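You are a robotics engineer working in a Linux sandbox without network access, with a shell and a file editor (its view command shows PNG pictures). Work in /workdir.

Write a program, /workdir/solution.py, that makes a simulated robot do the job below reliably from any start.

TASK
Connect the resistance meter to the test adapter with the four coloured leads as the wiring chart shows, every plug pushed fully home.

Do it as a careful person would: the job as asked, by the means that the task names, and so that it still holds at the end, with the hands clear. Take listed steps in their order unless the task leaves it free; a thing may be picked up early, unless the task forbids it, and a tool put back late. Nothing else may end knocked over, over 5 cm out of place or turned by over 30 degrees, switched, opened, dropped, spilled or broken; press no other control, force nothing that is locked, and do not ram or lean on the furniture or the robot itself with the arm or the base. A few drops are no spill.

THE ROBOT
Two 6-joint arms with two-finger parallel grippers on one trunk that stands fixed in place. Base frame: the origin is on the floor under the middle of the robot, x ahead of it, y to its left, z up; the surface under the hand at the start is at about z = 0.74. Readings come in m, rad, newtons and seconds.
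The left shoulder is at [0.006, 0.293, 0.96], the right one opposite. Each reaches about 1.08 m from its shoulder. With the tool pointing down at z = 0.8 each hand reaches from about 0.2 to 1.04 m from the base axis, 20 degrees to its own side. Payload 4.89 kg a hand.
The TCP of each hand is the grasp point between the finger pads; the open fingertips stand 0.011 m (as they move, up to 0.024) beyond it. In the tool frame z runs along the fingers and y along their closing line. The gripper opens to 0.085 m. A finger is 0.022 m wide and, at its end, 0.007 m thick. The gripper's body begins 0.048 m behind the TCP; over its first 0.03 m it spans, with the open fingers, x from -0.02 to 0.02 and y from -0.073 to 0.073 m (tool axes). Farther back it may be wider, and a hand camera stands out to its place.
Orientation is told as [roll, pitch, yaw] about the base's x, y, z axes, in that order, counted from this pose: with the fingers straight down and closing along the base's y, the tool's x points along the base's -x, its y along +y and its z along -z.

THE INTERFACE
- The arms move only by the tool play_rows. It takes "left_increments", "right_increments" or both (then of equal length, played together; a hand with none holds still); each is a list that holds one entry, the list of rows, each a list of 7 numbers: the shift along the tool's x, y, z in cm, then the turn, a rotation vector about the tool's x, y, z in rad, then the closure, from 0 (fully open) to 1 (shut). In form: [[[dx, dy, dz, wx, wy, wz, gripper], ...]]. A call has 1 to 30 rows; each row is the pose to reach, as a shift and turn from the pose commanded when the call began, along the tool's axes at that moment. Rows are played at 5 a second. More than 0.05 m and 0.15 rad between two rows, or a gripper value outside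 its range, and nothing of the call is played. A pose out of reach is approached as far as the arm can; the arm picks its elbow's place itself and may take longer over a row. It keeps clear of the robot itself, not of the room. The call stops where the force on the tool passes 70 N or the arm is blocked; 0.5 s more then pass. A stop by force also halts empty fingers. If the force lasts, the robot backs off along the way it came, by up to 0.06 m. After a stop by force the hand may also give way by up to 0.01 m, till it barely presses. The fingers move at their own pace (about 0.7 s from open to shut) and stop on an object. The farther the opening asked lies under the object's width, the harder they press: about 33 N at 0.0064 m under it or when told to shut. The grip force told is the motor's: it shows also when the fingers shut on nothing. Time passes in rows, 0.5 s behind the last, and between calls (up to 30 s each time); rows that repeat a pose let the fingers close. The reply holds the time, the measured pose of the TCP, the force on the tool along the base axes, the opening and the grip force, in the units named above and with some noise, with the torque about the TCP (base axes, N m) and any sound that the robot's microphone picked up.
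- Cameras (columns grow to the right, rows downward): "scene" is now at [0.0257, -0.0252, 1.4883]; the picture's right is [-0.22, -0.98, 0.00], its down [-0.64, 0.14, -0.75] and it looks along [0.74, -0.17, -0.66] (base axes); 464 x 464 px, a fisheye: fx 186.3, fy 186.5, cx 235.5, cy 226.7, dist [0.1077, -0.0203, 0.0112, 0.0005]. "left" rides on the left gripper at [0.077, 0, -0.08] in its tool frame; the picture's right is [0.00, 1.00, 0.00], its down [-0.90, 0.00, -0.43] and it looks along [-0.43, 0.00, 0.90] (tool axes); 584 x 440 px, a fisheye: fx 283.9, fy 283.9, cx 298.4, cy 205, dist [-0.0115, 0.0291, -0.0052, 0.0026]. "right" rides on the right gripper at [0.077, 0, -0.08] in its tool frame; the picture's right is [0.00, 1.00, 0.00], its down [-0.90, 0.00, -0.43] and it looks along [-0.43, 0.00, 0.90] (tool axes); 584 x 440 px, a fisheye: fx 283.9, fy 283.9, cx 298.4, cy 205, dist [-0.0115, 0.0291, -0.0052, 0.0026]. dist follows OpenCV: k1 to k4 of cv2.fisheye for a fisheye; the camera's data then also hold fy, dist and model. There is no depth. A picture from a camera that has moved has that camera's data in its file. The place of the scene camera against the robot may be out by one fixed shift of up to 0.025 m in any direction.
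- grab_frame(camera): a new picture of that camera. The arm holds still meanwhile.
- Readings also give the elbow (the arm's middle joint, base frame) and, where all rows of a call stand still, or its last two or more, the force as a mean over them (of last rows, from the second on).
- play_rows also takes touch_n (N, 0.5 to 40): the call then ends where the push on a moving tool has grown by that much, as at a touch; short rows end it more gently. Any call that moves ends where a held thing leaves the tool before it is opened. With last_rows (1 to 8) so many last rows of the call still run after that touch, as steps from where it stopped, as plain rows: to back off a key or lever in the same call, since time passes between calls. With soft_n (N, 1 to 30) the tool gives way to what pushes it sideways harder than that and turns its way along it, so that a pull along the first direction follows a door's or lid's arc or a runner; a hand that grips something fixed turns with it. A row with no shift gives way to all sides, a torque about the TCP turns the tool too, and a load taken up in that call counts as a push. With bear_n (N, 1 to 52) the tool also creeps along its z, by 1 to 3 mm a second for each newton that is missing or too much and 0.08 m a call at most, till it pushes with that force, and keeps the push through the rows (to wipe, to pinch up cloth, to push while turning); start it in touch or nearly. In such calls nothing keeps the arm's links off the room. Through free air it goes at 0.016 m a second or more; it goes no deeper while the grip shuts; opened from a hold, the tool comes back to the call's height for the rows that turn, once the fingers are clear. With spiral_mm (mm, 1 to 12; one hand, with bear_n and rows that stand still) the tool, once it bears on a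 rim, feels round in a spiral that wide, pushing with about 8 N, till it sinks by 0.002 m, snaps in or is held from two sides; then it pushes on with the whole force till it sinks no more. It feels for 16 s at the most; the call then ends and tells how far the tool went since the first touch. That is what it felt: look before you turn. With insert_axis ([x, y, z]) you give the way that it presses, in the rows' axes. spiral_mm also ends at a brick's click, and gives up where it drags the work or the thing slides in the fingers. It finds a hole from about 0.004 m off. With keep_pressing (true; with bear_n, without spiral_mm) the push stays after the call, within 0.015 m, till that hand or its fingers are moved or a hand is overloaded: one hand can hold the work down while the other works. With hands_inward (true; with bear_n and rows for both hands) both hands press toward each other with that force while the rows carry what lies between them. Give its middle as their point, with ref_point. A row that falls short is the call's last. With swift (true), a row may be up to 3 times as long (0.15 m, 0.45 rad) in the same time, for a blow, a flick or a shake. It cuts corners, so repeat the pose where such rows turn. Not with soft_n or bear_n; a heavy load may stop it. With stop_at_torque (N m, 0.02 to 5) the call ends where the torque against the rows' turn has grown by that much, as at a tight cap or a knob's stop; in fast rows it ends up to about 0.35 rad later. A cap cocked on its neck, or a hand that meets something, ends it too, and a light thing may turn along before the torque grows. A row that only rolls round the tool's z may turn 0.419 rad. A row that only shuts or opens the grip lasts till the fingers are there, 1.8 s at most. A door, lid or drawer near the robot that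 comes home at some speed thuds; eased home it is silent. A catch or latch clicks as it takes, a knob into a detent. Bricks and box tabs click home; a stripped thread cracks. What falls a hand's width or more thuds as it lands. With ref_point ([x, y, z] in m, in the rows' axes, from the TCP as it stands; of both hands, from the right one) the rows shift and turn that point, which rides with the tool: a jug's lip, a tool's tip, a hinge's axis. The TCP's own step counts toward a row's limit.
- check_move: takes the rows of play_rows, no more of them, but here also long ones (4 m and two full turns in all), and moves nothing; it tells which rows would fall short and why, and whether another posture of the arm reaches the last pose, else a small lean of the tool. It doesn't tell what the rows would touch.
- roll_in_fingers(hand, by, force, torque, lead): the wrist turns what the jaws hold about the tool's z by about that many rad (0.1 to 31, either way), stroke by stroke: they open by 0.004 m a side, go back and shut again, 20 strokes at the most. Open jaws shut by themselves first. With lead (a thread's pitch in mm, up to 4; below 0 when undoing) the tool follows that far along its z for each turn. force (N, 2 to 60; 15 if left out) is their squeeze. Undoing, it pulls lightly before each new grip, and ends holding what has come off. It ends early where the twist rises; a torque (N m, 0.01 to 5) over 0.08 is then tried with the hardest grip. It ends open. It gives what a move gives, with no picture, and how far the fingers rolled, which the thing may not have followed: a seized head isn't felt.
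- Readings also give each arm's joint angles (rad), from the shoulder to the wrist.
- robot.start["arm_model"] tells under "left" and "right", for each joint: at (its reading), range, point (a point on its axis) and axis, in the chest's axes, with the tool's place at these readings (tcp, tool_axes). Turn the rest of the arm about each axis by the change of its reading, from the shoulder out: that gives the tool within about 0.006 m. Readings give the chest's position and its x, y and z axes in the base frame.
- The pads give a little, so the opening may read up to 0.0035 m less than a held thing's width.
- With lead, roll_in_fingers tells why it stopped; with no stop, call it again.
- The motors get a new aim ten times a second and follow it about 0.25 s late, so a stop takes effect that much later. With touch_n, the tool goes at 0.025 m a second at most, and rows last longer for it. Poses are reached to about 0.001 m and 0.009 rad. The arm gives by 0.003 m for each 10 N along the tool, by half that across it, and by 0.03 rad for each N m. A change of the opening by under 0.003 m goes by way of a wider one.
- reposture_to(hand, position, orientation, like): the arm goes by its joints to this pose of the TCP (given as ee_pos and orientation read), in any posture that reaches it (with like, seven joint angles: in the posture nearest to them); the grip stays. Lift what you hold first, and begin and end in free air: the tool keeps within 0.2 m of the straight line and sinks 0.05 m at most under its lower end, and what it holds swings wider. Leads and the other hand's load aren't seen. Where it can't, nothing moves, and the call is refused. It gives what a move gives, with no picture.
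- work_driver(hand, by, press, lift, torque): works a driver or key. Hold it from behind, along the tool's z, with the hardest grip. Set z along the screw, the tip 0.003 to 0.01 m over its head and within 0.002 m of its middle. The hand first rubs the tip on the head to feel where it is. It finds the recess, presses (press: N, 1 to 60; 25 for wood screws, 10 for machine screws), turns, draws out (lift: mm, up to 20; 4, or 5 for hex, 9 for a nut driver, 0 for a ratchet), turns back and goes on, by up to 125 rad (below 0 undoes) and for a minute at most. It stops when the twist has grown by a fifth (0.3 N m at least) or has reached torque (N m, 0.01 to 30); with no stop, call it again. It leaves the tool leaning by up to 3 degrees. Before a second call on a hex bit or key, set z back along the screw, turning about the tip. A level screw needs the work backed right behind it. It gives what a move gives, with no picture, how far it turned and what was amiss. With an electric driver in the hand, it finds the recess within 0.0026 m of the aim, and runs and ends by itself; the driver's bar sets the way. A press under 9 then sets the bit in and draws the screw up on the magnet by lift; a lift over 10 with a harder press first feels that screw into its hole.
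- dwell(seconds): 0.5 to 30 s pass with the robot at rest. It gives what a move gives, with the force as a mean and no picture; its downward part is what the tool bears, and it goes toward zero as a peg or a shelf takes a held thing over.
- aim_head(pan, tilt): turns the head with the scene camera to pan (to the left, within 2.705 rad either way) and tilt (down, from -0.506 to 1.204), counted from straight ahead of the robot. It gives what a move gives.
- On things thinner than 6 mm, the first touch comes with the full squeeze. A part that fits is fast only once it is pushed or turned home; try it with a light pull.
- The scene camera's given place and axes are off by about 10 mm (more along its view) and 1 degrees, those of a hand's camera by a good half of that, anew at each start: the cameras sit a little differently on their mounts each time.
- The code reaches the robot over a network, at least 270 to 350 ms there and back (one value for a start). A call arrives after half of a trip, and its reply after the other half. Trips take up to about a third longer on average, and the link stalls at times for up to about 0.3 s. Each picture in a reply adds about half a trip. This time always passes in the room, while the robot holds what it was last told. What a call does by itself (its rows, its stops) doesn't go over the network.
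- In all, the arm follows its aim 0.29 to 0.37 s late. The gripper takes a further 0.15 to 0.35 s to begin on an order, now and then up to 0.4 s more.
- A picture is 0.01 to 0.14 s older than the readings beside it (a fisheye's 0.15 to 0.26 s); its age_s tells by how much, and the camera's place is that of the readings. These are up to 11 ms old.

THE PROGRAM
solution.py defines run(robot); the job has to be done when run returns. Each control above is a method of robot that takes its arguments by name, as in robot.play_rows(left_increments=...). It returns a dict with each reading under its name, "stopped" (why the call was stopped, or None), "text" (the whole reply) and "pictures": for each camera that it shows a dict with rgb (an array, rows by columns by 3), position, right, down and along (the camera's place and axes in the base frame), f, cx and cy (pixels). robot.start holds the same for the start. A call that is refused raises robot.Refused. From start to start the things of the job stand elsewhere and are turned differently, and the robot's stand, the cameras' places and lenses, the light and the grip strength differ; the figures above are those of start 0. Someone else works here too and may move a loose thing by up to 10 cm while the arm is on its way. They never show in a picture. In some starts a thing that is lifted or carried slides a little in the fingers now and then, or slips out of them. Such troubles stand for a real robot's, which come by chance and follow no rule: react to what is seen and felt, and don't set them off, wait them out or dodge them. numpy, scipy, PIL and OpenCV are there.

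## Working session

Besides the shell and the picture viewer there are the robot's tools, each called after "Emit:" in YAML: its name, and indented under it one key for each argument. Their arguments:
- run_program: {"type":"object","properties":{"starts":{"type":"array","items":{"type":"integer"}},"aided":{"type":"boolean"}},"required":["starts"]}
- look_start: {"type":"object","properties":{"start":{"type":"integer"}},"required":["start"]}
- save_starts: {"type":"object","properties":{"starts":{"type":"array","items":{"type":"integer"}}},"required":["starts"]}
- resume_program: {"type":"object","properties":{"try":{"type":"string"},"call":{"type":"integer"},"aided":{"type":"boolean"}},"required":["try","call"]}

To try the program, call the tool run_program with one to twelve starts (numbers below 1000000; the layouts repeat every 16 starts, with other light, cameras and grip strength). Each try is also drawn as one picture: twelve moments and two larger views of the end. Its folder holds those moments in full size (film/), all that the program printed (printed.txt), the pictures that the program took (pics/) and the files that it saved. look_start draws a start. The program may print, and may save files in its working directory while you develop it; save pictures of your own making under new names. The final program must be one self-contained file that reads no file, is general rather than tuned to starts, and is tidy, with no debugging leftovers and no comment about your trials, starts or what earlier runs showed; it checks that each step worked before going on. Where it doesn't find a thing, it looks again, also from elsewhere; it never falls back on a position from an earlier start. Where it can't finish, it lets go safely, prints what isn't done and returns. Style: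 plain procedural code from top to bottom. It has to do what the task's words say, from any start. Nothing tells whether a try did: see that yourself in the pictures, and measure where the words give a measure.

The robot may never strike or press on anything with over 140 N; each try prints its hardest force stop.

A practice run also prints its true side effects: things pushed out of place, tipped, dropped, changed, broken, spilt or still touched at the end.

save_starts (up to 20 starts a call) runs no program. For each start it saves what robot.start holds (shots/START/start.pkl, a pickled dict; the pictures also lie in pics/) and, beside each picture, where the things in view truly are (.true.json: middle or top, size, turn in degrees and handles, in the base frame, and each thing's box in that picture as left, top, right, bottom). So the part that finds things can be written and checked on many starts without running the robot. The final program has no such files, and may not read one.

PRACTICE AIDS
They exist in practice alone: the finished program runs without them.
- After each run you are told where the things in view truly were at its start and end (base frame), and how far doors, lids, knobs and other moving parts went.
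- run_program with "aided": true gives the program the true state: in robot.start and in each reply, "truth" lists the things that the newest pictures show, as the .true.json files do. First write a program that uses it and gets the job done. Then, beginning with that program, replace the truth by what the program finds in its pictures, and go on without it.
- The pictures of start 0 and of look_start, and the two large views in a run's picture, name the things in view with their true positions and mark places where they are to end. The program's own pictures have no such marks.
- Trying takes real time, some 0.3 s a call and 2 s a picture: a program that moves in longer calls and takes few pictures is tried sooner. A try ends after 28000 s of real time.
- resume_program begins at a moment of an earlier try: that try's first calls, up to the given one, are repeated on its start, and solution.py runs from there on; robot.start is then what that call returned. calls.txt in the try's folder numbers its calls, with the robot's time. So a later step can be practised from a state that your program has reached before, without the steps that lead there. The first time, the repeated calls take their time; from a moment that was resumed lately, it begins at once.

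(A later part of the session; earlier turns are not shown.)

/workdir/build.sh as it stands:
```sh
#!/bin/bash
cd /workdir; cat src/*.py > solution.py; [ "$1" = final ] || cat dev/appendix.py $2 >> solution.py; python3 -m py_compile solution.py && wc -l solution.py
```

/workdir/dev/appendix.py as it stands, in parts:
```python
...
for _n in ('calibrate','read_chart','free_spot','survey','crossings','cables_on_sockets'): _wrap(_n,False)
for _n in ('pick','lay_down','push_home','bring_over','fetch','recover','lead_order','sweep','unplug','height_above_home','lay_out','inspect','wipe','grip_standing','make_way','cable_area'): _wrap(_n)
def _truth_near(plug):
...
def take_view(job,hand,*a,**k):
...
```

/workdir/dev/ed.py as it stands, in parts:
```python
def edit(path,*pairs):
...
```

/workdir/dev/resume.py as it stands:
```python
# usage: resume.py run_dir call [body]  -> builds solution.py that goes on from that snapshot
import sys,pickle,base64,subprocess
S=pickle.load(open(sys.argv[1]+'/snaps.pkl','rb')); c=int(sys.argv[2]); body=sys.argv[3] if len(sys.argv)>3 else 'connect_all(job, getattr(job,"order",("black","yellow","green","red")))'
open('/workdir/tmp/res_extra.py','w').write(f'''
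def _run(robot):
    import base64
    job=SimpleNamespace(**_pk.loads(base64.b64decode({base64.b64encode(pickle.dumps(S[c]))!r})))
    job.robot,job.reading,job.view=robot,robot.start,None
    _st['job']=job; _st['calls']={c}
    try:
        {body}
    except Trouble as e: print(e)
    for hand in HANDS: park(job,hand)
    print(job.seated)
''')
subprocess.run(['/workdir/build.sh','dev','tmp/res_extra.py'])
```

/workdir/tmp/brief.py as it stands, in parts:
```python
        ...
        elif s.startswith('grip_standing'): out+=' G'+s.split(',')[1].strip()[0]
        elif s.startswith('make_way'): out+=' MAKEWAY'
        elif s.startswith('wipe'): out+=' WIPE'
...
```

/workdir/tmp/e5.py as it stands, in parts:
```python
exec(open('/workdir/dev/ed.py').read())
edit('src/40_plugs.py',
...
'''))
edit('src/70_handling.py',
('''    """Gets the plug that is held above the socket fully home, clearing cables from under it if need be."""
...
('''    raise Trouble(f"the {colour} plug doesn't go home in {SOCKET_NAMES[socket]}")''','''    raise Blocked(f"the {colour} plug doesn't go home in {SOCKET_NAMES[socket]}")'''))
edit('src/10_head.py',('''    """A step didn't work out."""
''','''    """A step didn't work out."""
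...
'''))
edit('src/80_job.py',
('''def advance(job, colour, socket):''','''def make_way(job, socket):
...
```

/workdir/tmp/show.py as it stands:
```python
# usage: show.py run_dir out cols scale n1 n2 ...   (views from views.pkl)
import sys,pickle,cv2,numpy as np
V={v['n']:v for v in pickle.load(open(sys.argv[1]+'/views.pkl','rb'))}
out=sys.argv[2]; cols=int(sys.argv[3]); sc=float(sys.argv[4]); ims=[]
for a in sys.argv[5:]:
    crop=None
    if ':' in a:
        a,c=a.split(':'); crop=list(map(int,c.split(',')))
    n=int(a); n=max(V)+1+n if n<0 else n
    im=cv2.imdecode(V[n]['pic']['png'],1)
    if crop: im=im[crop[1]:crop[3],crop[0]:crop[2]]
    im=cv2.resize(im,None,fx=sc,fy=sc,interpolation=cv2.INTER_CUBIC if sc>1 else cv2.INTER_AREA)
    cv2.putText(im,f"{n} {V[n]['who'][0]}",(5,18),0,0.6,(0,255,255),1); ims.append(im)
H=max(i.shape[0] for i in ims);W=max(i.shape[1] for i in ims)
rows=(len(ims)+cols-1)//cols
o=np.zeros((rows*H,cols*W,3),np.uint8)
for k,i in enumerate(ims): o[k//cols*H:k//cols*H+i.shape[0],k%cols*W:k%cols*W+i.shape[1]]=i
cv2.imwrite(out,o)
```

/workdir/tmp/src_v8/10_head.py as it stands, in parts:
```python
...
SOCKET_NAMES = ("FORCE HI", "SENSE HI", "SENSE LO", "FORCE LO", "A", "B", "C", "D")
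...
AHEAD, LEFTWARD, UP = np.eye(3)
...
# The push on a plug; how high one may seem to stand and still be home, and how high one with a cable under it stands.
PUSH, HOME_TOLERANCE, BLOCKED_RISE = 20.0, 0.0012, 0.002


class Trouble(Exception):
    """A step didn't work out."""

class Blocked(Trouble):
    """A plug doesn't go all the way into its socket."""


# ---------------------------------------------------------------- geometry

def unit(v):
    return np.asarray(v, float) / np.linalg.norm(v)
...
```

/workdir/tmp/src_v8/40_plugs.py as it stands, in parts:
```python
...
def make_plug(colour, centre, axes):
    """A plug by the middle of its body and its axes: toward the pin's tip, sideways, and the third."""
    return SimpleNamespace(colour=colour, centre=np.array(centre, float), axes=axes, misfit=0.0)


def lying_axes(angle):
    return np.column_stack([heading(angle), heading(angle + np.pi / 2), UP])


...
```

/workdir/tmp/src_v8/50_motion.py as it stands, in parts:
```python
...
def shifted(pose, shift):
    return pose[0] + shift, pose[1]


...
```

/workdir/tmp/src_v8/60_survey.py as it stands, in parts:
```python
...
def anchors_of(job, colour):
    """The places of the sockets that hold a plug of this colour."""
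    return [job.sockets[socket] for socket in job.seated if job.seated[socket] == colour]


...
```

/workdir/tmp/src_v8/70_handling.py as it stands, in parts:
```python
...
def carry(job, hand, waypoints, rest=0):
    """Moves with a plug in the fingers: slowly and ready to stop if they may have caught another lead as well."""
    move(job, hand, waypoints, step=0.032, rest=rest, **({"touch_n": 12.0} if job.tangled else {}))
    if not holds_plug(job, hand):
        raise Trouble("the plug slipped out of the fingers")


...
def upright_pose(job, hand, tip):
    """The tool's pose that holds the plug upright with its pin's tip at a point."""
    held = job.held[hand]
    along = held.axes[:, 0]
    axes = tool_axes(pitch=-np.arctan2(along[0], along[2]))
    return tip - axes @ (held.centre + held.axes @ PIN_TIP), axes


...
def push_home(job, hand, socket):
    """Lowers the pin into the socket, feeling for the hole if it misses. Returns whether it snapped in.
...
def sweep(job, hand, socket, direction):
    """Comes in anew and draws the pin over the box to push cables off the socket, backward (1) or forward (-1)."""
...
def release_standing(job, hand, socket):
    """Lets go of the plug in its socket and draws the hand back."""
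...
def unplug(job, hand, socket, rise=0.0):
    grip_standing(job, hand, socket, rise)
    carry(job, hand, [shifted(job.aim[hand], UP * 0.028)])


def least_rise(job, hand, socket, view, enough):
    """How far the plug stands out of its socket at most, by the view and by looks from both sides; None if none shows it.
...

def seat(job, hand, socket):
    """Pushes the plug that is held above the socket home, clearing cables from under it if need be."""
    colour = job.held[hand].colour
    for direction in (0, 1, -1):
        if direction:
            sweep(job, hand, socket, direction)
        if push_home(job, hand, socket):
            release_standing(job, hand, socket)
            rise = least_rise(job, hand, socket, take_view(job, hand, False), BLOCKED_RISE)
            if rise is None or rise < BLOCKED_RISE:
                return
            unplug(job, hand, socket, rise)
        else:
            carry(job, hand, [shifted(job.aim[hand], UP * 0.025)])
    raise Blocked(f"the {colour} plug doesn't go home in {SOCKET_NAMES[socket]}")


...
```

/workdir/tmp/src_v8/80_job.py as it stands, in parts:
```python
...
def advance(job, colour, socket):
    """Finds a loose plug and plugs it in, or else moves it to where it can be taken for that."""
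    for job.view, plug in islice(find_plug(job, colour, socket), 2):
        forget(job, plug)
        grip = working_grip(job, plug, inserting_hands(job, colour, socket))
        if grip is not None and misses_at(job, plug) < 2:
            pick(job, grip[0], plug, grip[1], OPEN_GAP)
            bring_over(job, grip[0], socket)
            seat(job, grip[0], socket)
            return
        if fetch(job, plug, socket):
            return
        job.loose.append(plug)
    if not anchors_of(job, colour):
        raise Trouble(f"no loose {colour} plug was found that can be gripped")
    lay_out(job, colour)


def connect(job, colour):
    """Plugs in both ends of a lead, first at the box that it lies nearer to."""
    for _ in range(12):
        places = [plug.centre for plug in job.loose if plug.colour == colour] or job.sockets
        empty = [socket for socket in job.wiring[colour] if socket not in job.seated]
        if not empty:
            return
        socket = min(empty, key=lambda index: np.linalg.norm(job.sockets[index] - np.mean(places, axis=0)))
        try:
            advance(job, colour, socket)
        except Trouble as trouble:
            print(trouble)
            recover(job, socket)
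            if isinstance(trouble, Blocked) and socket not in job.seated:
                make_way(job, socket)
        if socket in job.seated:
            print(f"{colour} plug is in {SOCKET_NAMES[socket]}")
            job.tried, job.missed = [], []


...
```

View /workdir/tmp/a.png

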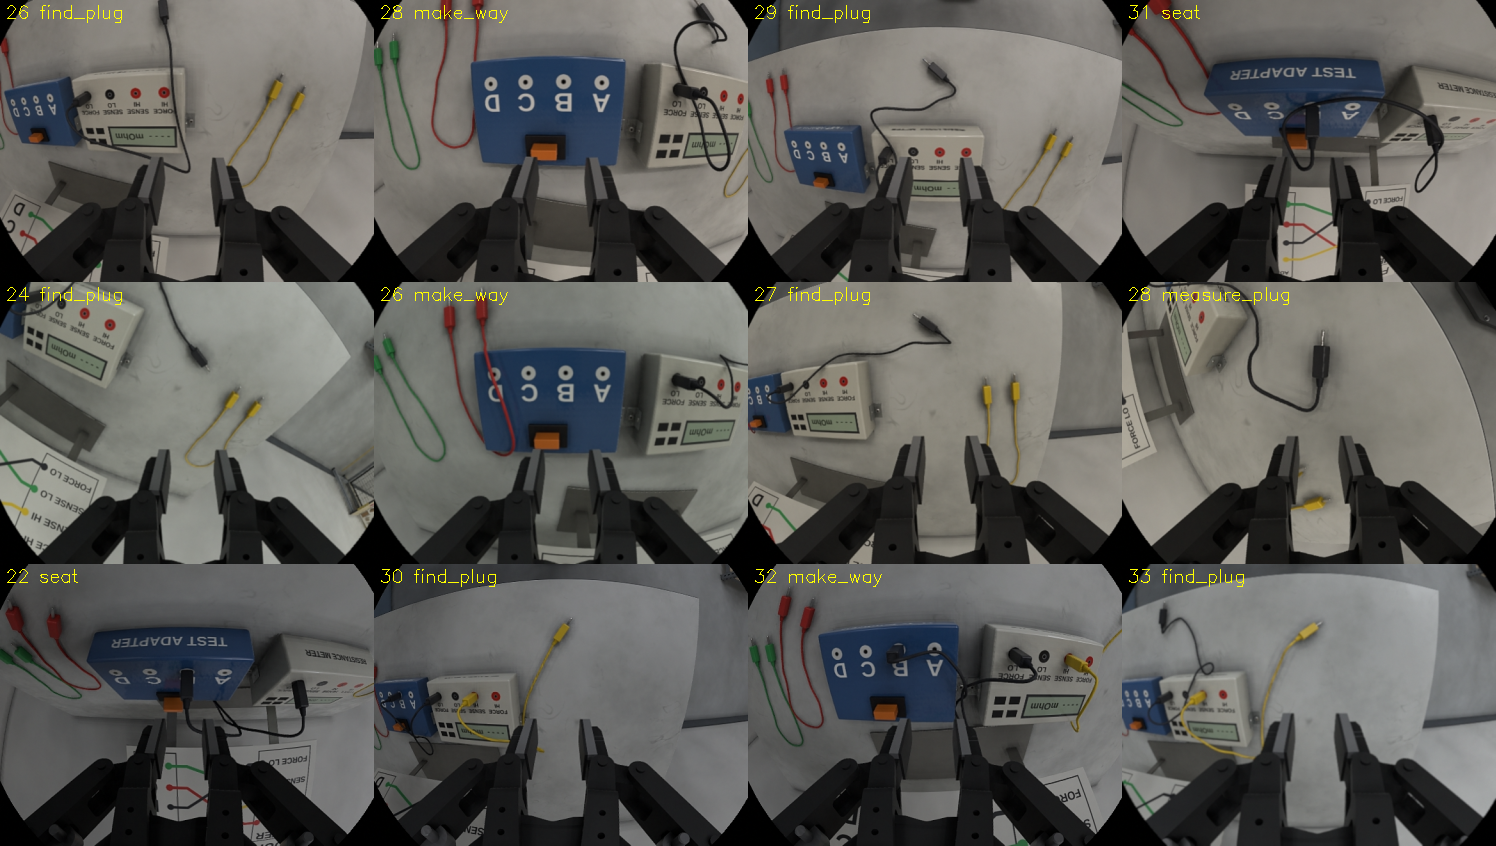

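```bash
cd /workdir && f(){ sed -n "/c$2\] =====/,/recover/p" runs/020_start$1/log.txt | grep -v "view\|standing" | sed 's/play //; s/ gap/ g/; s/(right hand): //; s/rpy//g' | cut -c10-235 | head -$3; }; f 37 82 46; echo; f 73 82 44
```

```text
23 c82] ===== advance black 5 seated {3: 'black'}
23 c83]    r 6 {} ([751.9 -54.9 988.5], [0.  5.7 0. ]) err [-0.5 -1.6  1.4] [ 0. -4.  0.] F [0.3, 0.5, 0.1] g 0.03  
24 c85]    r 2 {} ([751.9 -54.9 988.5], [ 0.   5.7 -0. ]) err [-0.4 -1.4  1.3] [ 0. -6. -0.] F [0.4, -0.4, -0.2] g 0.03  
25 c87]    r 3 {} ([804.9  -9.7 983.8], [-0.  -2.9  0. ]) err [ 1.1 -0.3  1.9] [-0. -2.  0.] F [-1.0, -0.5, 0.2] g 0.03  
26 c89]    r 6 {} ([ 730.9 -104.6  844.7], [28.6  5.7  5.9]) err [-0.2  0.9  0.8] [-3.2 -6.5 -0.7] F [0.1, -0.2, 0.9] g 0.03  
27 c90] measure right <black [678.2 -54.1 747.1] a[-99. -10.   0.] m0.02> -> <black [678.3 -54.6 747.1] a[-99. -13.   0.] m0.18> 
27 c91]    r 7 {} ([690.3 -53.1 818.4], [-0.  35.   7.3]) err [ 0.4 -2.   0.8] [ 2.1 -1.9 -3. ] F [0.4, 0.1, 0.0] g 0.03  
27 c92]    r 2 {} ([690.3 -53.1 786.4], [-0.  35.   7.3]) err [ 0.9 -1.9  0.8] [ 2.1  0.1 -3. ] F [-0.4, 0.5, -0.9] g 0.03  
27 c93]    r 5 {'touch_n': 5.0} ([690.3 -53.1 768.4], [ 0.  35.   7.3]) err [ 0.9 -1.7  1. ] [ 2.1 -1.9 -3. ] F [0.6, 0.4, -0.6] g 0.03  
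27 c94]    r 2 {'touch_n': 5.0} ([689.5 -51.7 767.7], [ 0.  35.   7.3]) err [ 0.7 -1.7  0.9] [ 3.3 -1.9 -4.7] F [0.1, 0.3, -0.3] g 0.03  
27 c95]    r 2 {} ([689.5 -51.7 767.7], [ 0.  35.   7.3]) err [ 0.7 -1.8  0.9] [ 2.1 -1.9 -3. ] F [-1.5, 0.3, 0.3] g 0.014  
27 c95] pick (right, <black [678.3 -54.6 747.1] a[-99. -13.   0.] m0.18>, ([690.3 -53.1 768.4], [ 0.  35.   7.3]), 0.0300) -> None 
27 c96]    r 30 {} ([ 823.2 -322.6 1038.5], [  0.  -55.1   0. ]) err [ 1.2 -2.3  1.2] [-2.1 -1.2 -2.9] F [-0.9, 0.5, -0.5] g 0.014  
27 c97]    r 18 {} ([ 784.3 -322.6  840.4], [  0.  -55.1   0. ]) err [ 0.4 -2.9  2.3] [-1.3 -3.2 -2.3] F [0.5, -0.9, -0.3] g 0.014  
27 c97] bring_over (right, 5) -> None 
27 c98]    r 11 {'touch_n': 6.0} ([ 784.3 -322.6  821.4], [  0.  -55.1   0. ]) err [ 1.5 -2.1  9.3] [-2.1 -6.2 -2.8] F [-0.4, 0.3, 0.5] g 0.014 row 9 touch 
27 c99]    r 3 spiral ([ 785.8 -324.7  830.7], [ -0.1 -55.5   0.3]) err [-9.1  2.5 -5.9] [ 29.2 -35.9  16.2] F [-1.7, -0.3, 2.2] g 0.014 row 3 it sank and bears again, or is held from two sides ['the right tool went since the 
27 c99] push_home (right, 5) -> False 
27 c100]    r 1 {} ([ 776.7 -322.2  849.8], [ -0.4 -57.5  -1.4]) err [ 0.1  0.3 -0.6] [-2. -1.  0.] F [-0.1, -0.2, 0.2] g 0.014  
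27 c101]    r 11 {} ([ 762.3 -317.6  844.4], [ -0.  -55.1   0. ]) err [ 0.2  0.4 -2.2] [ 0.  -3.2 -0. ] F [0.4, 0.5, 0.2] g 0.014  
27 c102]    r 12 {'touch_n': 2.5} ([ 762.3 -317.6  824.4], [ -0.  -55.1   0. ]) err [0.1 0.4 6.1] [ 0.  -5.2 -0. ] F [-0.1, 0.2, 1.2] g 0.014 row 10 touch 
27 c103]    r 21 {'touch_n': 8.0} ([ 784.3 -322.6  831.4], [  0.  -55.1   0. ]) err [ 0.4 -0.1 -0.4] [-2.4  3.8  1.2] F [-0.7, -0.3, 0.0] g 0.014  
27 c104]    r 1 {} ([ 784.3 -322.6  833.4], [  0.  -55.1   0. ]) err [ 0.8 -0.4 -0.4] [-2.4  3.8  1.2] F [-0.4, 0.5, -0.1] g 0.014  
27 c104] sweep (right, 5, 1) -> None 
27 c105]    r 8 {'touch_n': 6.0} ([ 784.3 -322.6  821.4], [  0.  -55.1   0. ]) err [ 0.1 -0.4  9. ] [-4.5 -7.2  1.7] F [-0.1, 0.4, 0.5] g 0.014 row 6 touch 
27 c106]    r 3 spiral ([ 784.4 -323.   830.4], [  0.4 -55.5  -0.2]) err [-7.   2.3 -5.9] [ 66.9 -28.9  33.3] F [-2.8, -0.2, 2.7] g 0.014 row 3 it sank and bears again, or is held from two sides ['the right tool went since the
27 c106] push_home (right, 5) -> False 
27 c107]    r 1 {} ([ 777.4 -320.7  849.5], [ -0.6 -57.2  -3.6]) err [ 0.  -0.2 -0.1] [-0.  0. -0.] F [-0.1, 0.1, 0.2] g 0.014  
27 c108]    r 9 {} ([ 806.3 -317.6  844.4], [  0.  -55.1   0. ]) err [2.6 0.7 0.5] [-1.3 -3.2 -2.3] F [0.4, 0.5, 0.3] g 0.014  
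27 c109]    r 12 {'touch_n': 2.5} ([ 806.3 -317.6  824.4], [  0.  -55.1   0. ]) err [0.6 0.  6.1] [-1.3 -3.2 -2.3] F [-0.2, -0.7, 1.4] g 0.014 row 10 touch 
27 c110]    r 15 {'touch_n': 8.0} ([ 784.3 -322.6  831.4], [  0.  -55.1  -0. ]) err [ 0.3  0.3 -0.4] [-3.6  3.8 -1.1] F [0.2, -1.2, -0.6] g 0.014  
27 c111]    r 1 {} ([ 784.3 -322.6  833.4], [  0.  -55.1  -0. ]) err [-0.   0.3 -0.3] [-1.6  3.8 -1.1] F [0.5, 0.2, 0.1] g 0.014  
27 c111] sweep (right, 5, -1) -> None 
27 c112]    r 7 {'touch_n': 6.0} ([ 784.3 -322.6  821.4], [  0.  -55.1  -0. ]) err [-0.1  0.   9.3] [-1.6 -0.2 -1.1] F [-0.6, -0.5, 0.8] g 0.014 row 5 touch 
27 c113]    r 3 spiral ([ 784.2 -322.6  830.7], [  0.  -55.1   0.1]) err [-4.7  2.  -6.3] [ 69.3 -34.7  35.4] F [-1.9, 0.2, 1.5] g 0.014 row 3 it sank and bears again, or is held from two sides ['the right tool went since the 
27 c113] push_home (right, 5) -> False 
27 c114]    r 1 {} ([ 779.5 -320.6  849.4], [ -1.  -57.1  -3.5]) err [ 0.1 -0.3 -1.6] [-0. -1.  0.] F [-0.3, 0.1, -0.5] g 0.014  
27 c115]    r 2 {} ([ 779.5 -320.6  899.4], [ -1.  -57.1  -3.5]) err [-0.4  0.7 -2. ] [-0. -1.  0.] F [0.1, 0.1, 0.7] g 0.014  
27 c115] free_spot  -> ([681.8 -90.4 768.6], [-0.  34.9 20.7]) 
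27 c116]    r 17 {} ([681.8 -90.4 782.6], [-0.  34.9 20.7]) err [ 0.6 -0.7  0.6] [0.4 0.  2.3] F [-0.2, 1.0, -0.2] g 0.014  
27 c117]    r 4 {'touch_n': 2.5} ([681.8 -90.4 767.6], [-0.  34.9 20.7]) err [ 0.3  0.1 -0.3] [-0.8  0.   4. ] F [-0.5, 0.4, 0.0] g 0.014 row 4 touch 
27 c118]    r 2 {} ([682.1 -90.3 767.3], [-0.1 34.9 20.4]) err [0. 0. 0.] [0. 0. 0.] F [0.0, -0.2, 0.4] g 0.0298  
27 c119]    r 3 {} ([682.1 -90.3 817.3], [-0.1 34.9 20.4]) err [-1.4 -0.8 -0.1] [ 0.  0. -0.] F [0.7, -0.6, -0.1] g 0.0298  
27 c119] lay_down (right, ([681.8 -90.4 768.6], [-0.  34.9 20.7])) -> None 
27 c120]    r 3 {} ([682.1 -90.3 867.3], [-0.1 34.9 20.4]) err [-0.1  0.  -0.3] [-0.  0.  0.] F [-0.2, 0.1, -0.1] g 0.0298  
27 c120] recover (5) -> None 

23 c82] ===== advance black 5 seated {3: 'black'}
23 c83]    r 6 {} ([789.9  23.  986.3], [ -0.  -14.3  31.3]) err [-0.5  2.   2. ] [-5.1 -1.  -4.3] F [0.5, -0.8, -0.7] g 0.0299  
24 c85]    r 9 {} ([765.5 114.6 841.3], [-31.5   5.7  67.6]) err [-1.9  1.8  2.9] [-3.8 -6.   1.7] F [0.6, 0.4, -0.5] g 0.0299  
25 c86] measure right <black [803.7  48.1 746.6] a[38. 92.  0.] m0.00> -> <black [802.9  48.3 746.6] a[37. 93.  0.] m0.01> 
25 c87]    r 23 {} ([790.2  56.5 949.6], [  0.    0.  -66.1]) err [-2.1  2.9  3.1] [ 2.  10.  -1.3] F [0.8, -0.7, -0.4] g 0.0299  
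25 c88]    r 12 {} ([798.4  37.1 817.9], [   0.    35.  -111.8]) err [-1.6  3.9  3.6] [3.  3.1 2.8] F [-1.0, -0.1, -0.1] g 0.0299  
25 c89]    r 2 {} ([798.4  37.1 785.9], [   0.    35.  -111.8]) err [-2.2  4.3  3.4] [4.2 3.1 1.2] F [0.4, -0.6, 0.1] g 0.0299  
25 c90]    r 5 {'touch_n': 5.0} ([798.4  37.1 767.9], [   0.    35.  -111.8]) err [-2.7  3.1  3. ] [3.  2.1 2.8] F [0.0, -0.2, 0.4] g 0.0299  
25 c91]    r 2 {'touch_n': 5.0} ([800.6  34.6 765.6], [   0.    35.  -111.8]) err [-2.6  3.1  3.3] [3.  2.1 2.8] F [-0.2, -1.0, -1.0] g 0.0299  
25 c92]    r 2 {} ([800.6  34.6 765.6], [   0.    35.  -111.8]) err [-2.6  3.1  3.3] [3.  2.1 2.8] F [1.1, -0.1, 0.9] g 0.014  
25 c92] pick (right, <black [802.9  48.3 746.6] a[37. 93.  0.] m0.01>, ([798.4  37.1 767.9], [   0.    35.  -111.8]), 0.0300) -> None 
25 c93]    r 30 {} ([ 732.7 -130.5  921.8], [ -0.  -54.9   0. ]) err [-1.5  3.1  2.1] [-6.3  1.8  4. ] F [-0.1, -0.1, -0.4] g 0.014  
25 c94]    r 30 {} ([ 782.7 -372.3  858.3], [ -0.  -54.9   0. ]) err [-1.3  2.6 -0.2] [-6.3  1.8  4. ] F [0.1, -0.8, -0.3] g 0.014  
25 c95]    r 1 {} ([ 782.7 -372.3  839.8], [ -0.  -54.9   0. ]) err [-1.5  2.6 -0.4] [-4.3  1.8  4. ] F [-0.5, -1.0, -0.1] g 0.014  
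25 c95] bring_over (right, 5) -> None 
25 c96]    r 11 {'touch_n': 6.0} ([ 782.7 -372.3  820.8], [ -0.  -54.9   0. ]) err [-1.6  2.4  9.5] [-5.3 -5.2  4. ] F [-0.1, 0.1, 0.2] g 0.014 row 9 touch 
25 c97]    r 3 spiral ([ 781.1 -369.9  830.3], [  0.6 -55.2  -0.4]) err [  0.4  -3.2 -15.8] [  3.2 -46.   -4.2] F [-3.6, 0.9, 4.4] g 0.014 row 3 it sank and bears again, or is held from two sides ['the right tool went since th
25 c98]    r 2 {} ([ 781.5 -373.1  814.5], [  0.1 -57.8   0. ]) err [ 0.  -0.1  0.1] [0. 2. 0.] F [0.6, -0.5, 0.3] g 0.0256  
25 c99]    r 3 {} ([ 786.7 -372.3  821.4], [  0. -45.  -0.]) err [ 0.7 -0.3 -0.3] [-2.4 -5.6 -1.4] F [-0.8, 1.5, -0.4] g 0.0256  
25 c100]    r 2 {} ([ 786.7 -372.3  821.4], [  0. -45.  -0.]) err [ 0.5 -0.4 -0.5] [-2.4 -5.6 -1.4] F [0.4, -0.9, 0.3] g 0.014  
25 c101]    r 19 {'touch_n': 20.0} ([ 786.7 -372.3  785.4], [  0. -45.  -0.]) err [ 0.5 -0.5 35.3] [  0.6 -10.6  -1.4] F [0.6, 1.0, 1.4] g 0.014 row 8 touch 
25 c101] push_home (right, 5) -> False 
25 c102]    r 1 {} ([ 787.2 -372.8  845.7], [ -0.1 -45.6   0.1]) err [ 0.8 -0.3 -0.9] [-2.6  7.   1.4] F [1.1, -0.4, -0.6] g 0.014  
25 c103]    r 12 {} ([ 765.2 -367.3  849. ], [  0.  -45.3  -0. ]) err [-1.1  0.5 -0.9] [-1.6  9.   1.4] F [-0.2, 0.3, 0.0] g 0.014  
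25 c104]    r 12 {'touch_n': 2.5} ([ 765.2 -367.3  829. ], [  0.  -45.3  -0. ]) err [0.6 0.1 6.1] [-3.6  7.   1.4] F [1.2, -0.2, 1.1] g 0.014 row 10 touch 
25 c105]    r 21 {'touch_n': 8.0} ([ 787.2 -372.3  835.8], [ -0.  -45.3  -0. ]) err [ 0.   0.5 -0.2] [ 4.6 -0.  -6.3] F [0.0, 0.3, -0.1] g 0.014  
25 c106]    r 1 {} ([ 787.2 -372.3  837.8], [ -0.  -45.3  -0. ]) err [0.4 0.7 0. ] [ 4.6 -0.  -6.3] F [-0.2, -0.3, -0.2] g 0.014  
25 c106] sweep (right, 5, 1) -> None 
25 c107]    r 7 {'touch_n': 6.0} ([ 787.2 -372.3  826. ], [ -0.  -45.3  -0. ]) err [-0.3 -0.2  1.2] [ 5.6 -7.  -6.3] F [3.1, -0.8, 1.7] g 0.014  
25 c108]    r 19 {'touch_n': 20.0} ([ 787.2 -372.3  790. ], [ -0.  -45.3  -0. ]) err [-0.5 -0.4 30.3] [  5.3 -15.   -5.5] F [-0.1, 0.8, 2.4] g 0.014 row 10 touch 
25 c109]    r 3 spiral ([ 786.7 -372.7  820.3], [ -0.6 -46.2   0.5]) err [ 0.1  2.6 -0.3] [61.2 -1.9  2.2] F [-3.2, -4.2, 7.1] g 0.014  ['the right tool went since the first touch: [0.0, 0.0026, -0.0004]']
25 c109] push_home (right, 5) -> False 
25 c110]    r 1 {} ([ 786.8 -370.1  845. ], [ -4.  -46.3   0.3]) err [ 2.4  2.1 -5.1] [-5.4  3.9 -1.7] F [0.4, 0.8, -0.3] g 0.014  
25 c111]    r 10 {} ([ 809.2 -367.3  849. ], [ -0.  -45.3   0. ]) err [ 2.3  1.3 -2.3] [-6.4  0.  -1.4] F [-0.2, -0.2, 0.5] g 0.014  
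25 c112]    r 12 {'touch_n': 2.5} ([ 809.2 -367.3  829. ], [ -0.  -45.3   0. ]) err [2.2 2.5 5.8] [-6.4  0.  -1.4] F [0.5, -0.9, 0.7] g 0.014 row 8 touch 
25 c113]    r 15 {'touch_n': 8.0} ([ 787.2 -372.3  835.6], [ -0.  -45.3  -0. ]) err [-0.9 -1.4 -0.8] [-6.4  0.  -1.4] F [-0.5, -0.3, -0.4] g 0.014  
25 c114]    r 1 {} ([ 787.2 -372.3  837.6], [ -0.  -45.3  -0. ]) err [-0.9 -0.1 -0.6] [-4.4  0.  -1.4] F [0.4, 0.7, -0.6] g 0.014  
25 c114] sweep (right, 5, -1) -> None 
25 c115]    r 7 {'touch_n': 6.0} ([ 787.2 -372.3  826. ], [ -0.  -45.3  -0. ]) err [ 0.4 -0.9  1. ] [-3.4 -7.  -1.4] F [3.7, -0.7, 2.3] g 0.014  
25 c116]    r 19 {'touch_n': 20.0} ([ 787.2 -372.3  790. ], [ -0.  -45.3  -0. ]) err [-0.1 -1.1 30.2] [ -6.9 -14.   -2.8] F [0.3, -0.4, 3.4] g 0.014 row 11 touch 
25 c117]    r 3 spiral ([ 787.1 -373.4  820.2], [  0.2 -46.1   0.2]) err [ 0.2  1.9 -0.2] [ 32.9   0.3 -27.1] F [-2.1, -1.2, 3.3] g 0.014 row 3 it sank and bears again, or is held from two sides ['the right tool went since the
25 c118]    r 2 {} ([ 787.3 -371.5  820. ], [ -3.3 -46.1   2.5]) err [-0.1  0.2 -1. ] [-3.7  1.  -0.7] F [0.5, 0.7, 0.5] g 0.0253  
25 c119]    r 2 {} ([ 786.7 -372.3  820.8], [ -0. -45.   0.]) err [ 0.3  0.  -0.5] [-1.4  3.4 -6.4] F [-0.6, 0.7, 1.3] g 0.0253  
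25 c120]    r 2 {} ([ 786.7 -372.3  820.8], [ -0. -45.   0.]) err [ 0.3 -0.2 -0.3] [-1.4  3.4 -6.4] F [0.4, -1.1, -0.3] g 0.014  
```

```bash
cd /workdir && cat > tmp/e.py <<'EOF'
exec(open('dev/ed.py').read())
edit('src/10_head.py',
('''PUSH, HOME_TOLERANCE, BLOCKED_RISE = 20.0, 0.0012, 0.002
''','''PUSH, HOME_TOLERANCE, BLOCKED_RISE = 20.0, 0.0012, 0.002

# Seconds after which no further plug is taken up.
PATIENCE = 4000
'''),
('''    """A plug doesn't go all the way into its socket."""
''','''    """A plug doesn't go all the way into its socket."""


class Missing(Trouble):
    """No plug of a lead lies where it can be taken."""
'''))
s=open('src/70_handling.py').read()
a=s.index('def seat(')
s=s[:a]+'''def hang_out(job, hand, socket):
    """Lifts the held lead off everything, sets its other end down beside the boxes and comes back to the socket."""
    colour, target = job.held[hand].colour, job.sockets[socket]
    outward = 1 if socket < 4 else -1
    spot = np.array([job.edge_x + 0.12, job.sockets[0 if socket < 4 else 7, 1] + outward * 0.13, job.table])
    tips = [target + UP * 0.1, target + UP * 0.4, spot + UP * 0.52]
    carry(job, hand, [upright_pose(job, hand, tip) for tip in tips], rest=8)
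    laid = make_plug(colour, spot, lying_axes(outward * np.pi / 2))
    job.loose = [plug for plug in job.loose if plug.colour != colour] + [laid]
    job.source = make_plug(colour, spot + 0.12 * AHEAD + 0.1 * laid.axes[:, 0], laid.axes)
    tips = [spot + UP * 0.38, target + [-0.06, outward * 0.06, 0.12], target + UP * 0.045, target + UP * 0.008]
    carry(job, hand, [upright_pose(job, hand, tip) for tip in tips])


def seat(job, hand, socket):
    """Pushes the plug that is held above the socket home, clearing cables from under it if need be."""
    colour = job.held[hand].colour
    for attempt in range(3 if anchors_of(job, colour) else 4):
        if attempt == 3:
            job.tangled = True
            hang_out(job, hand, socket)
        elif attempt:
            sweep(job, hand, socket, 1 if attempt == 1 else -1)
        if push_home(job, hand, socket):
            release_standing(job, hand, socket)
            rise = least_rise(job, hand, socket, take_view(job, hand, False), BLOCKED_RISE)
            if rise is None or rise < BLOCKED_RISE:
                return
            unplug(job, hand, socket, rise)
        else:
            carry(job, hand, [shifted(job.aim[hand], UP * 0.025)])
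    raise Blocked(f"the {colour} plug doesn't go home in {SOCKET_NAMES[socket]}")


def lay_out(job, colour):
    """Unplugs a lead's first end to lift the other out of where it is and lay it on the open bench."""
    socket = next(socket for socket in job.seated if job.seated[socket] == colour)
    unplug(job, "right", socket)
    hang_out(job, "right", socket)
    seat(job, "right", socket)

'''
open('src/70_handling.py','w').write(s)
edit('src/80_job.py',
('''        raise Trouble(f"no loose {colour} plug''','''        raise Missing(f"no loose {colour} plug'''),
('''        if not empty:
            return
''','''        if not empty or job.reading["t"] > PATIENCE:
            return
'''),
('''            if isinstance(trouble, Blocked) and''','''            if isinstance(trouble, Missing):
                return
            if isinstance(trouble, Blocked) and'''))
EOF
python3 tmp/e.py && sed -i "s/'lay_out','inspect'/'lay_out','hang_out','inspect'/" dev/appendix.py && sed -i "s/        elif s.startswith('make_way')/        elif s.startswith('hang_out'): out+=' HANG'\n        elif s.startswith('make_way')/" tmp/brief.py && sed -i 's/^_LIMIT=.*/_LIMIT=1500/' dev/appendix.py && python3 dev/resume.py runs/020_start43 192
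```

```text
1688 solution.py
```

Emit:
resume_program:
  try: "020_start43"
  call: 192

```text
start 43: the program ran to its end; ended at 663 s after 96 calls; force stops 0; side effects: none; picture: runs/021_start43/film.png
truly, at the start (base frame, m): red lead middle [0.864, -0.645, 0.744]; red plug middle [0.766, -0.538, 0.747], turned -129.0 degrees; red plug middle [0.717, -0.581, 0.747], turned -121.0 degrees; yellow lead middle [0.996, 0.24, 0.743]; yellow plug middle [0.847, 0.212, 0.747], turned -68.0 degrees; yellow plug middle [0.869, 0.158, 0.747], turned -68.0 degrees; green lead middle [0.806, -0.664, 0.744]; green plug middle [0.651, -0.669, 0.747], turned -72.0 degrees; green plug middle [0.672, -0.724, 0.747], turned -83.0 degrees; black lead middle [0.851, 0.034, 0.743]; black plug middle [0.706, -0.01, 0.747], turned -62.0 degrees; black plug middle [0.733, -0.062, 0.747], turned -62.0 degrees
truly, at the end (base frame, m): red lead middle [0.809, -0.294, 0.847]; red plug middle [0.805, -0.099, 0.809], turned -91.0 degrees; red plug middle [0.805, -0.417, 0.799], turned -119.0 degrees; yellow lead middle [0.772, -0.228, 0.801]; yellow plug middle [0.805, -0.143, 0.809], turned -89.0 degrees; yellow plug middle [0.805, -0.329, 0.799], turned -88.0 degrees; green lead middle [0.798, -0.336, 0.832]; green plug middle [0.805, -0.187, 0.809], turned 179.0 degrees; green plug middle [0.805, -0.461, 0.799], turned -90.0 degrees; black lead middle [0.883, -0.309, 0.808]; black plug middle [0.805, -0.231, 0.809], turned -89.0 degrees; black plug middle [0.805, -0.373, 0.799], turned 0.0 degrees
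red plug is in C
red plug is in FORCE HI
{3: 'black', 1: 'yellow', 7: 'green', 2: 'green', 0: 'red', 4: 'yellow', 5: 'black', 6: 'red'}
```

```bash
cd /workdir && grep -n "c25[345]\]" runs/020_start43/log.txt | cut -c1-150; python3 dev/resume.py runs/020_start43 204 "job.aim={h:measured(job,h) for h in HANDS}; job.gap['right']=0.0; job.held['right']=in_hand(*standing_grip(job,6,'red',0.0034)); job.view=take_view(job,'right',False); job.tangled=True; hang_out(job,'right',6); take_view(job,'right',False); seat(job,'right',6); connect_all(job,COLOURS)"
```

```text
337:[ 603.7 v47 c253]    play r 19 {'touch_n': 20.0} ([ 787.2 -417.3  787.8], rpy[  0. -45.  -0.]) err [-0.  -0.  34.7] [-6.8 -5.6 -2.8] F [-2.0, 0.9,
338:[ 603.7 v47 c253] push_home (right, 6) -> False 
339:[ 605.0 v47 c254]    play r 1 {} ([ 787.2 -417.3  847.5], rpy[  0.2 -45.3   0.2]) err [ 1.1 -0.3 -1. ] [6.8 7.  7.8] F [-0.5, -0.3, 0.8] gap 0.014
340:[ 606.4 v47 c255]    play r 2 {} ([ 787.2 -417.3  897.5], rpy[  0.2 -45.3   0.2]) err [ 0.3 -0.1 -0.9] [5.8 9.  7.8] F [-0.2, -0.1, 0.0] gap 0.014
341:[ 606.4 v47 c255] free_spot  -> ([ 805.5 -640.4  764.7], rpy[ 0. 45. 90.]) 
1688 solution.py
```

Emit:
resume_program:
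  try: "020_start43"
  call: 254

```text
start 43: the program ran to its end; ended at 825 s after 81 calls; force stops 0; side effects: none; picture: runs/022_start43/film.png
truly, at the start (base frame, m): red lead middle [0.864, -0.645, 0.744]; red plug middle [0.766, -0.538, 0.747], turned -129.0 degrees; red plug middle [0.717, -0.581, 0.747], turned -121.0 degrees; yellow lead middle [0.996, 0.24, 0.743]; yellow plug middle [0.847, 0.212, 0.747], turned -68.0 degrees; yellow plug middle [0.869, 0.158, 0.747], turned -68.0 degrees; green lead middle [0.806, -0.664, 0.744]; green plug middle [0.651, -0.669, 0.747], turned -72.0 degrees; green plug middle [0.672, -0.724, 0.747], turned -83.0 degrees; black lead middle [0.851, 0.034, 0.743]; black plug middle [0.706, -0.01, 0.747], turned -62.0 degrees; black plug middle [0.733, -0.062, 0.747], turned -62.0 degrees
truly, at the end (base frame, m): red lead middle [0.833, -0.298, 0.848]; red plug middle [0.805, -0.099, 0.809], turned 91.0 degrees; red plug middle [0.805, -0.417, 0.799], turned -90.0 degrees; yellow lead middle [0.779, -0.223, 0.803]; yellow plug middle [0.805, -0.143, 0.809], turned -89.0 degrees; yellow plug middle [0.805, -0.329, 0.799], turned -88.0 degrees; green lead middle [0.811, -0.355, 0.83]; green plug middle [0.805, -0.187, 0.809], turned 178.0 degrees; green plug middle [0.805, -0.461, 0.799], turned -90.0 degrees; black lead middle [0.883, -0.31, 0.809]; black plug middle [0.805, -0.231, 0.809], turned -89.0 degrees; black plug middle [0.805, -0.373, 0.799], turned 1.0 degrees
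red plug is in FORCE HI
{3: 'black', 5: 'black', 1: 'yellow', 7: 'green', 2: 'green', 6: 'red', 0: 'red', 4: 'yellow'}
```

```bash
cd /workdir; python3 tmp/brief.py runs/022_start43 | cut -c1-250; grep "  view" runs/022_start43/log.txt | cut -c1-50 | head -12;  python3 tmp/show.py runs/022_start43 tmp/a.png 3 0.85 1 2 3 6 7 -1
```

```text
## runs/022_start43
~ HANG ok 1.3(v3)
673s c217 advance red 0 | R~ fetch c233 R ok
768s c253 inspect | 2.7(v12) 1.3(v13) 2.4(v16) 1.9(v17) 6.8(v18) G4 9.1(v18) 5.3(v19) 5.3(v20)
[ 605.0 v1 c205]    view r _run 
[ 654.7 v2 c208]    view r _run 
[ 672.7 v3 c217]    view r seat 
[ 676.4 v4 c219]    view r find_plug 
[ 678.7 v5 c221]    view r find_plug 
[ 681.3 v6 c223]    view r find_plug 
[ 684.6 v7 c225]    view r measure_plug 
[ 719.6 v8 c235]    view r find_plug 
[ 724.1 v9 c237]    view r measure_plug 
[ 767.5 v10 c253]    view r seat 
[ 771.0 v11 c255]    view r inspect 
[ 774.7 v12 c257]    view r inspect 
```

View /workdir/tmp/a.png

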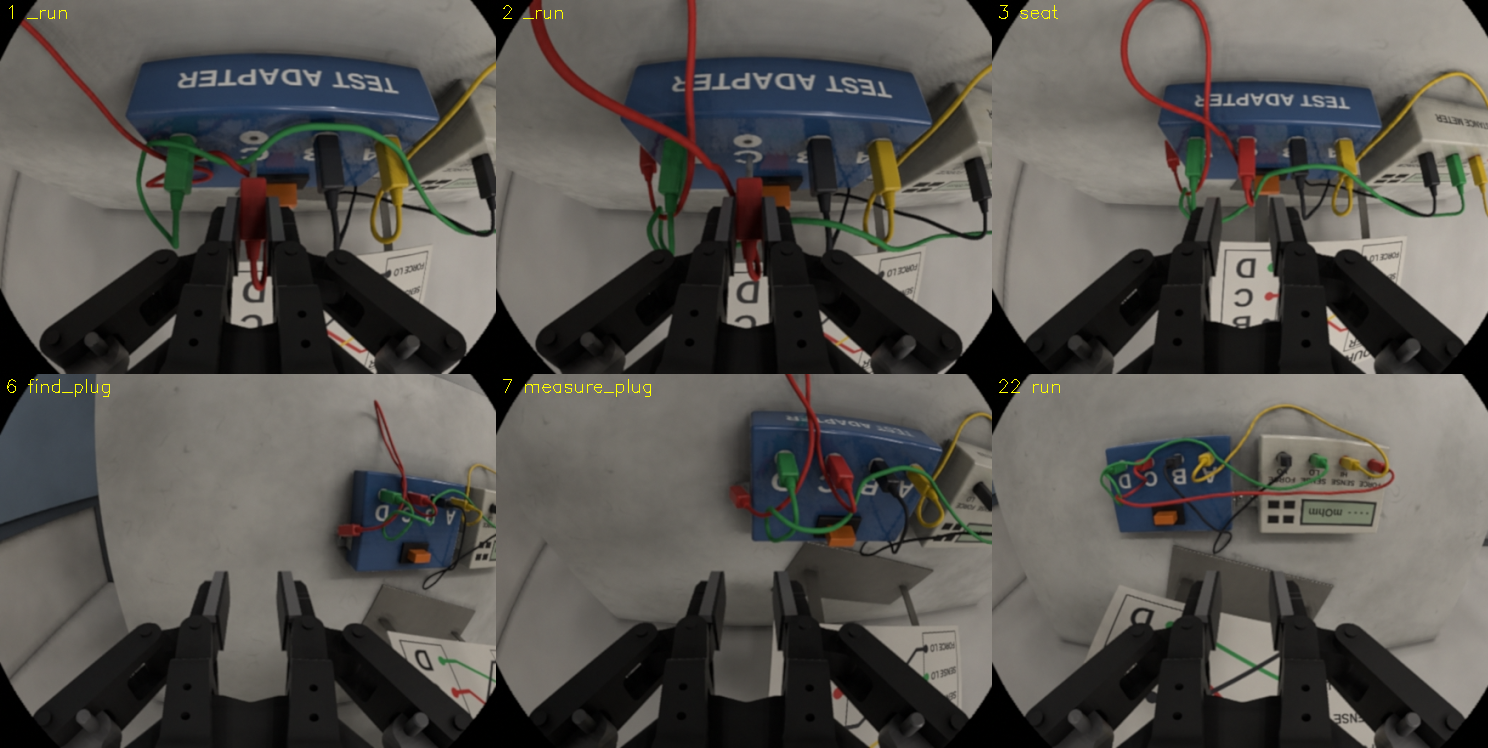

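```bash
cd /workdir && cp -r src tmp/src_v9 && sed -i 's/^_LIMIT=.*/_LIMIT=1900/' dev/appendix.py && ./build.sh
```

```text
1677 solution.py
```

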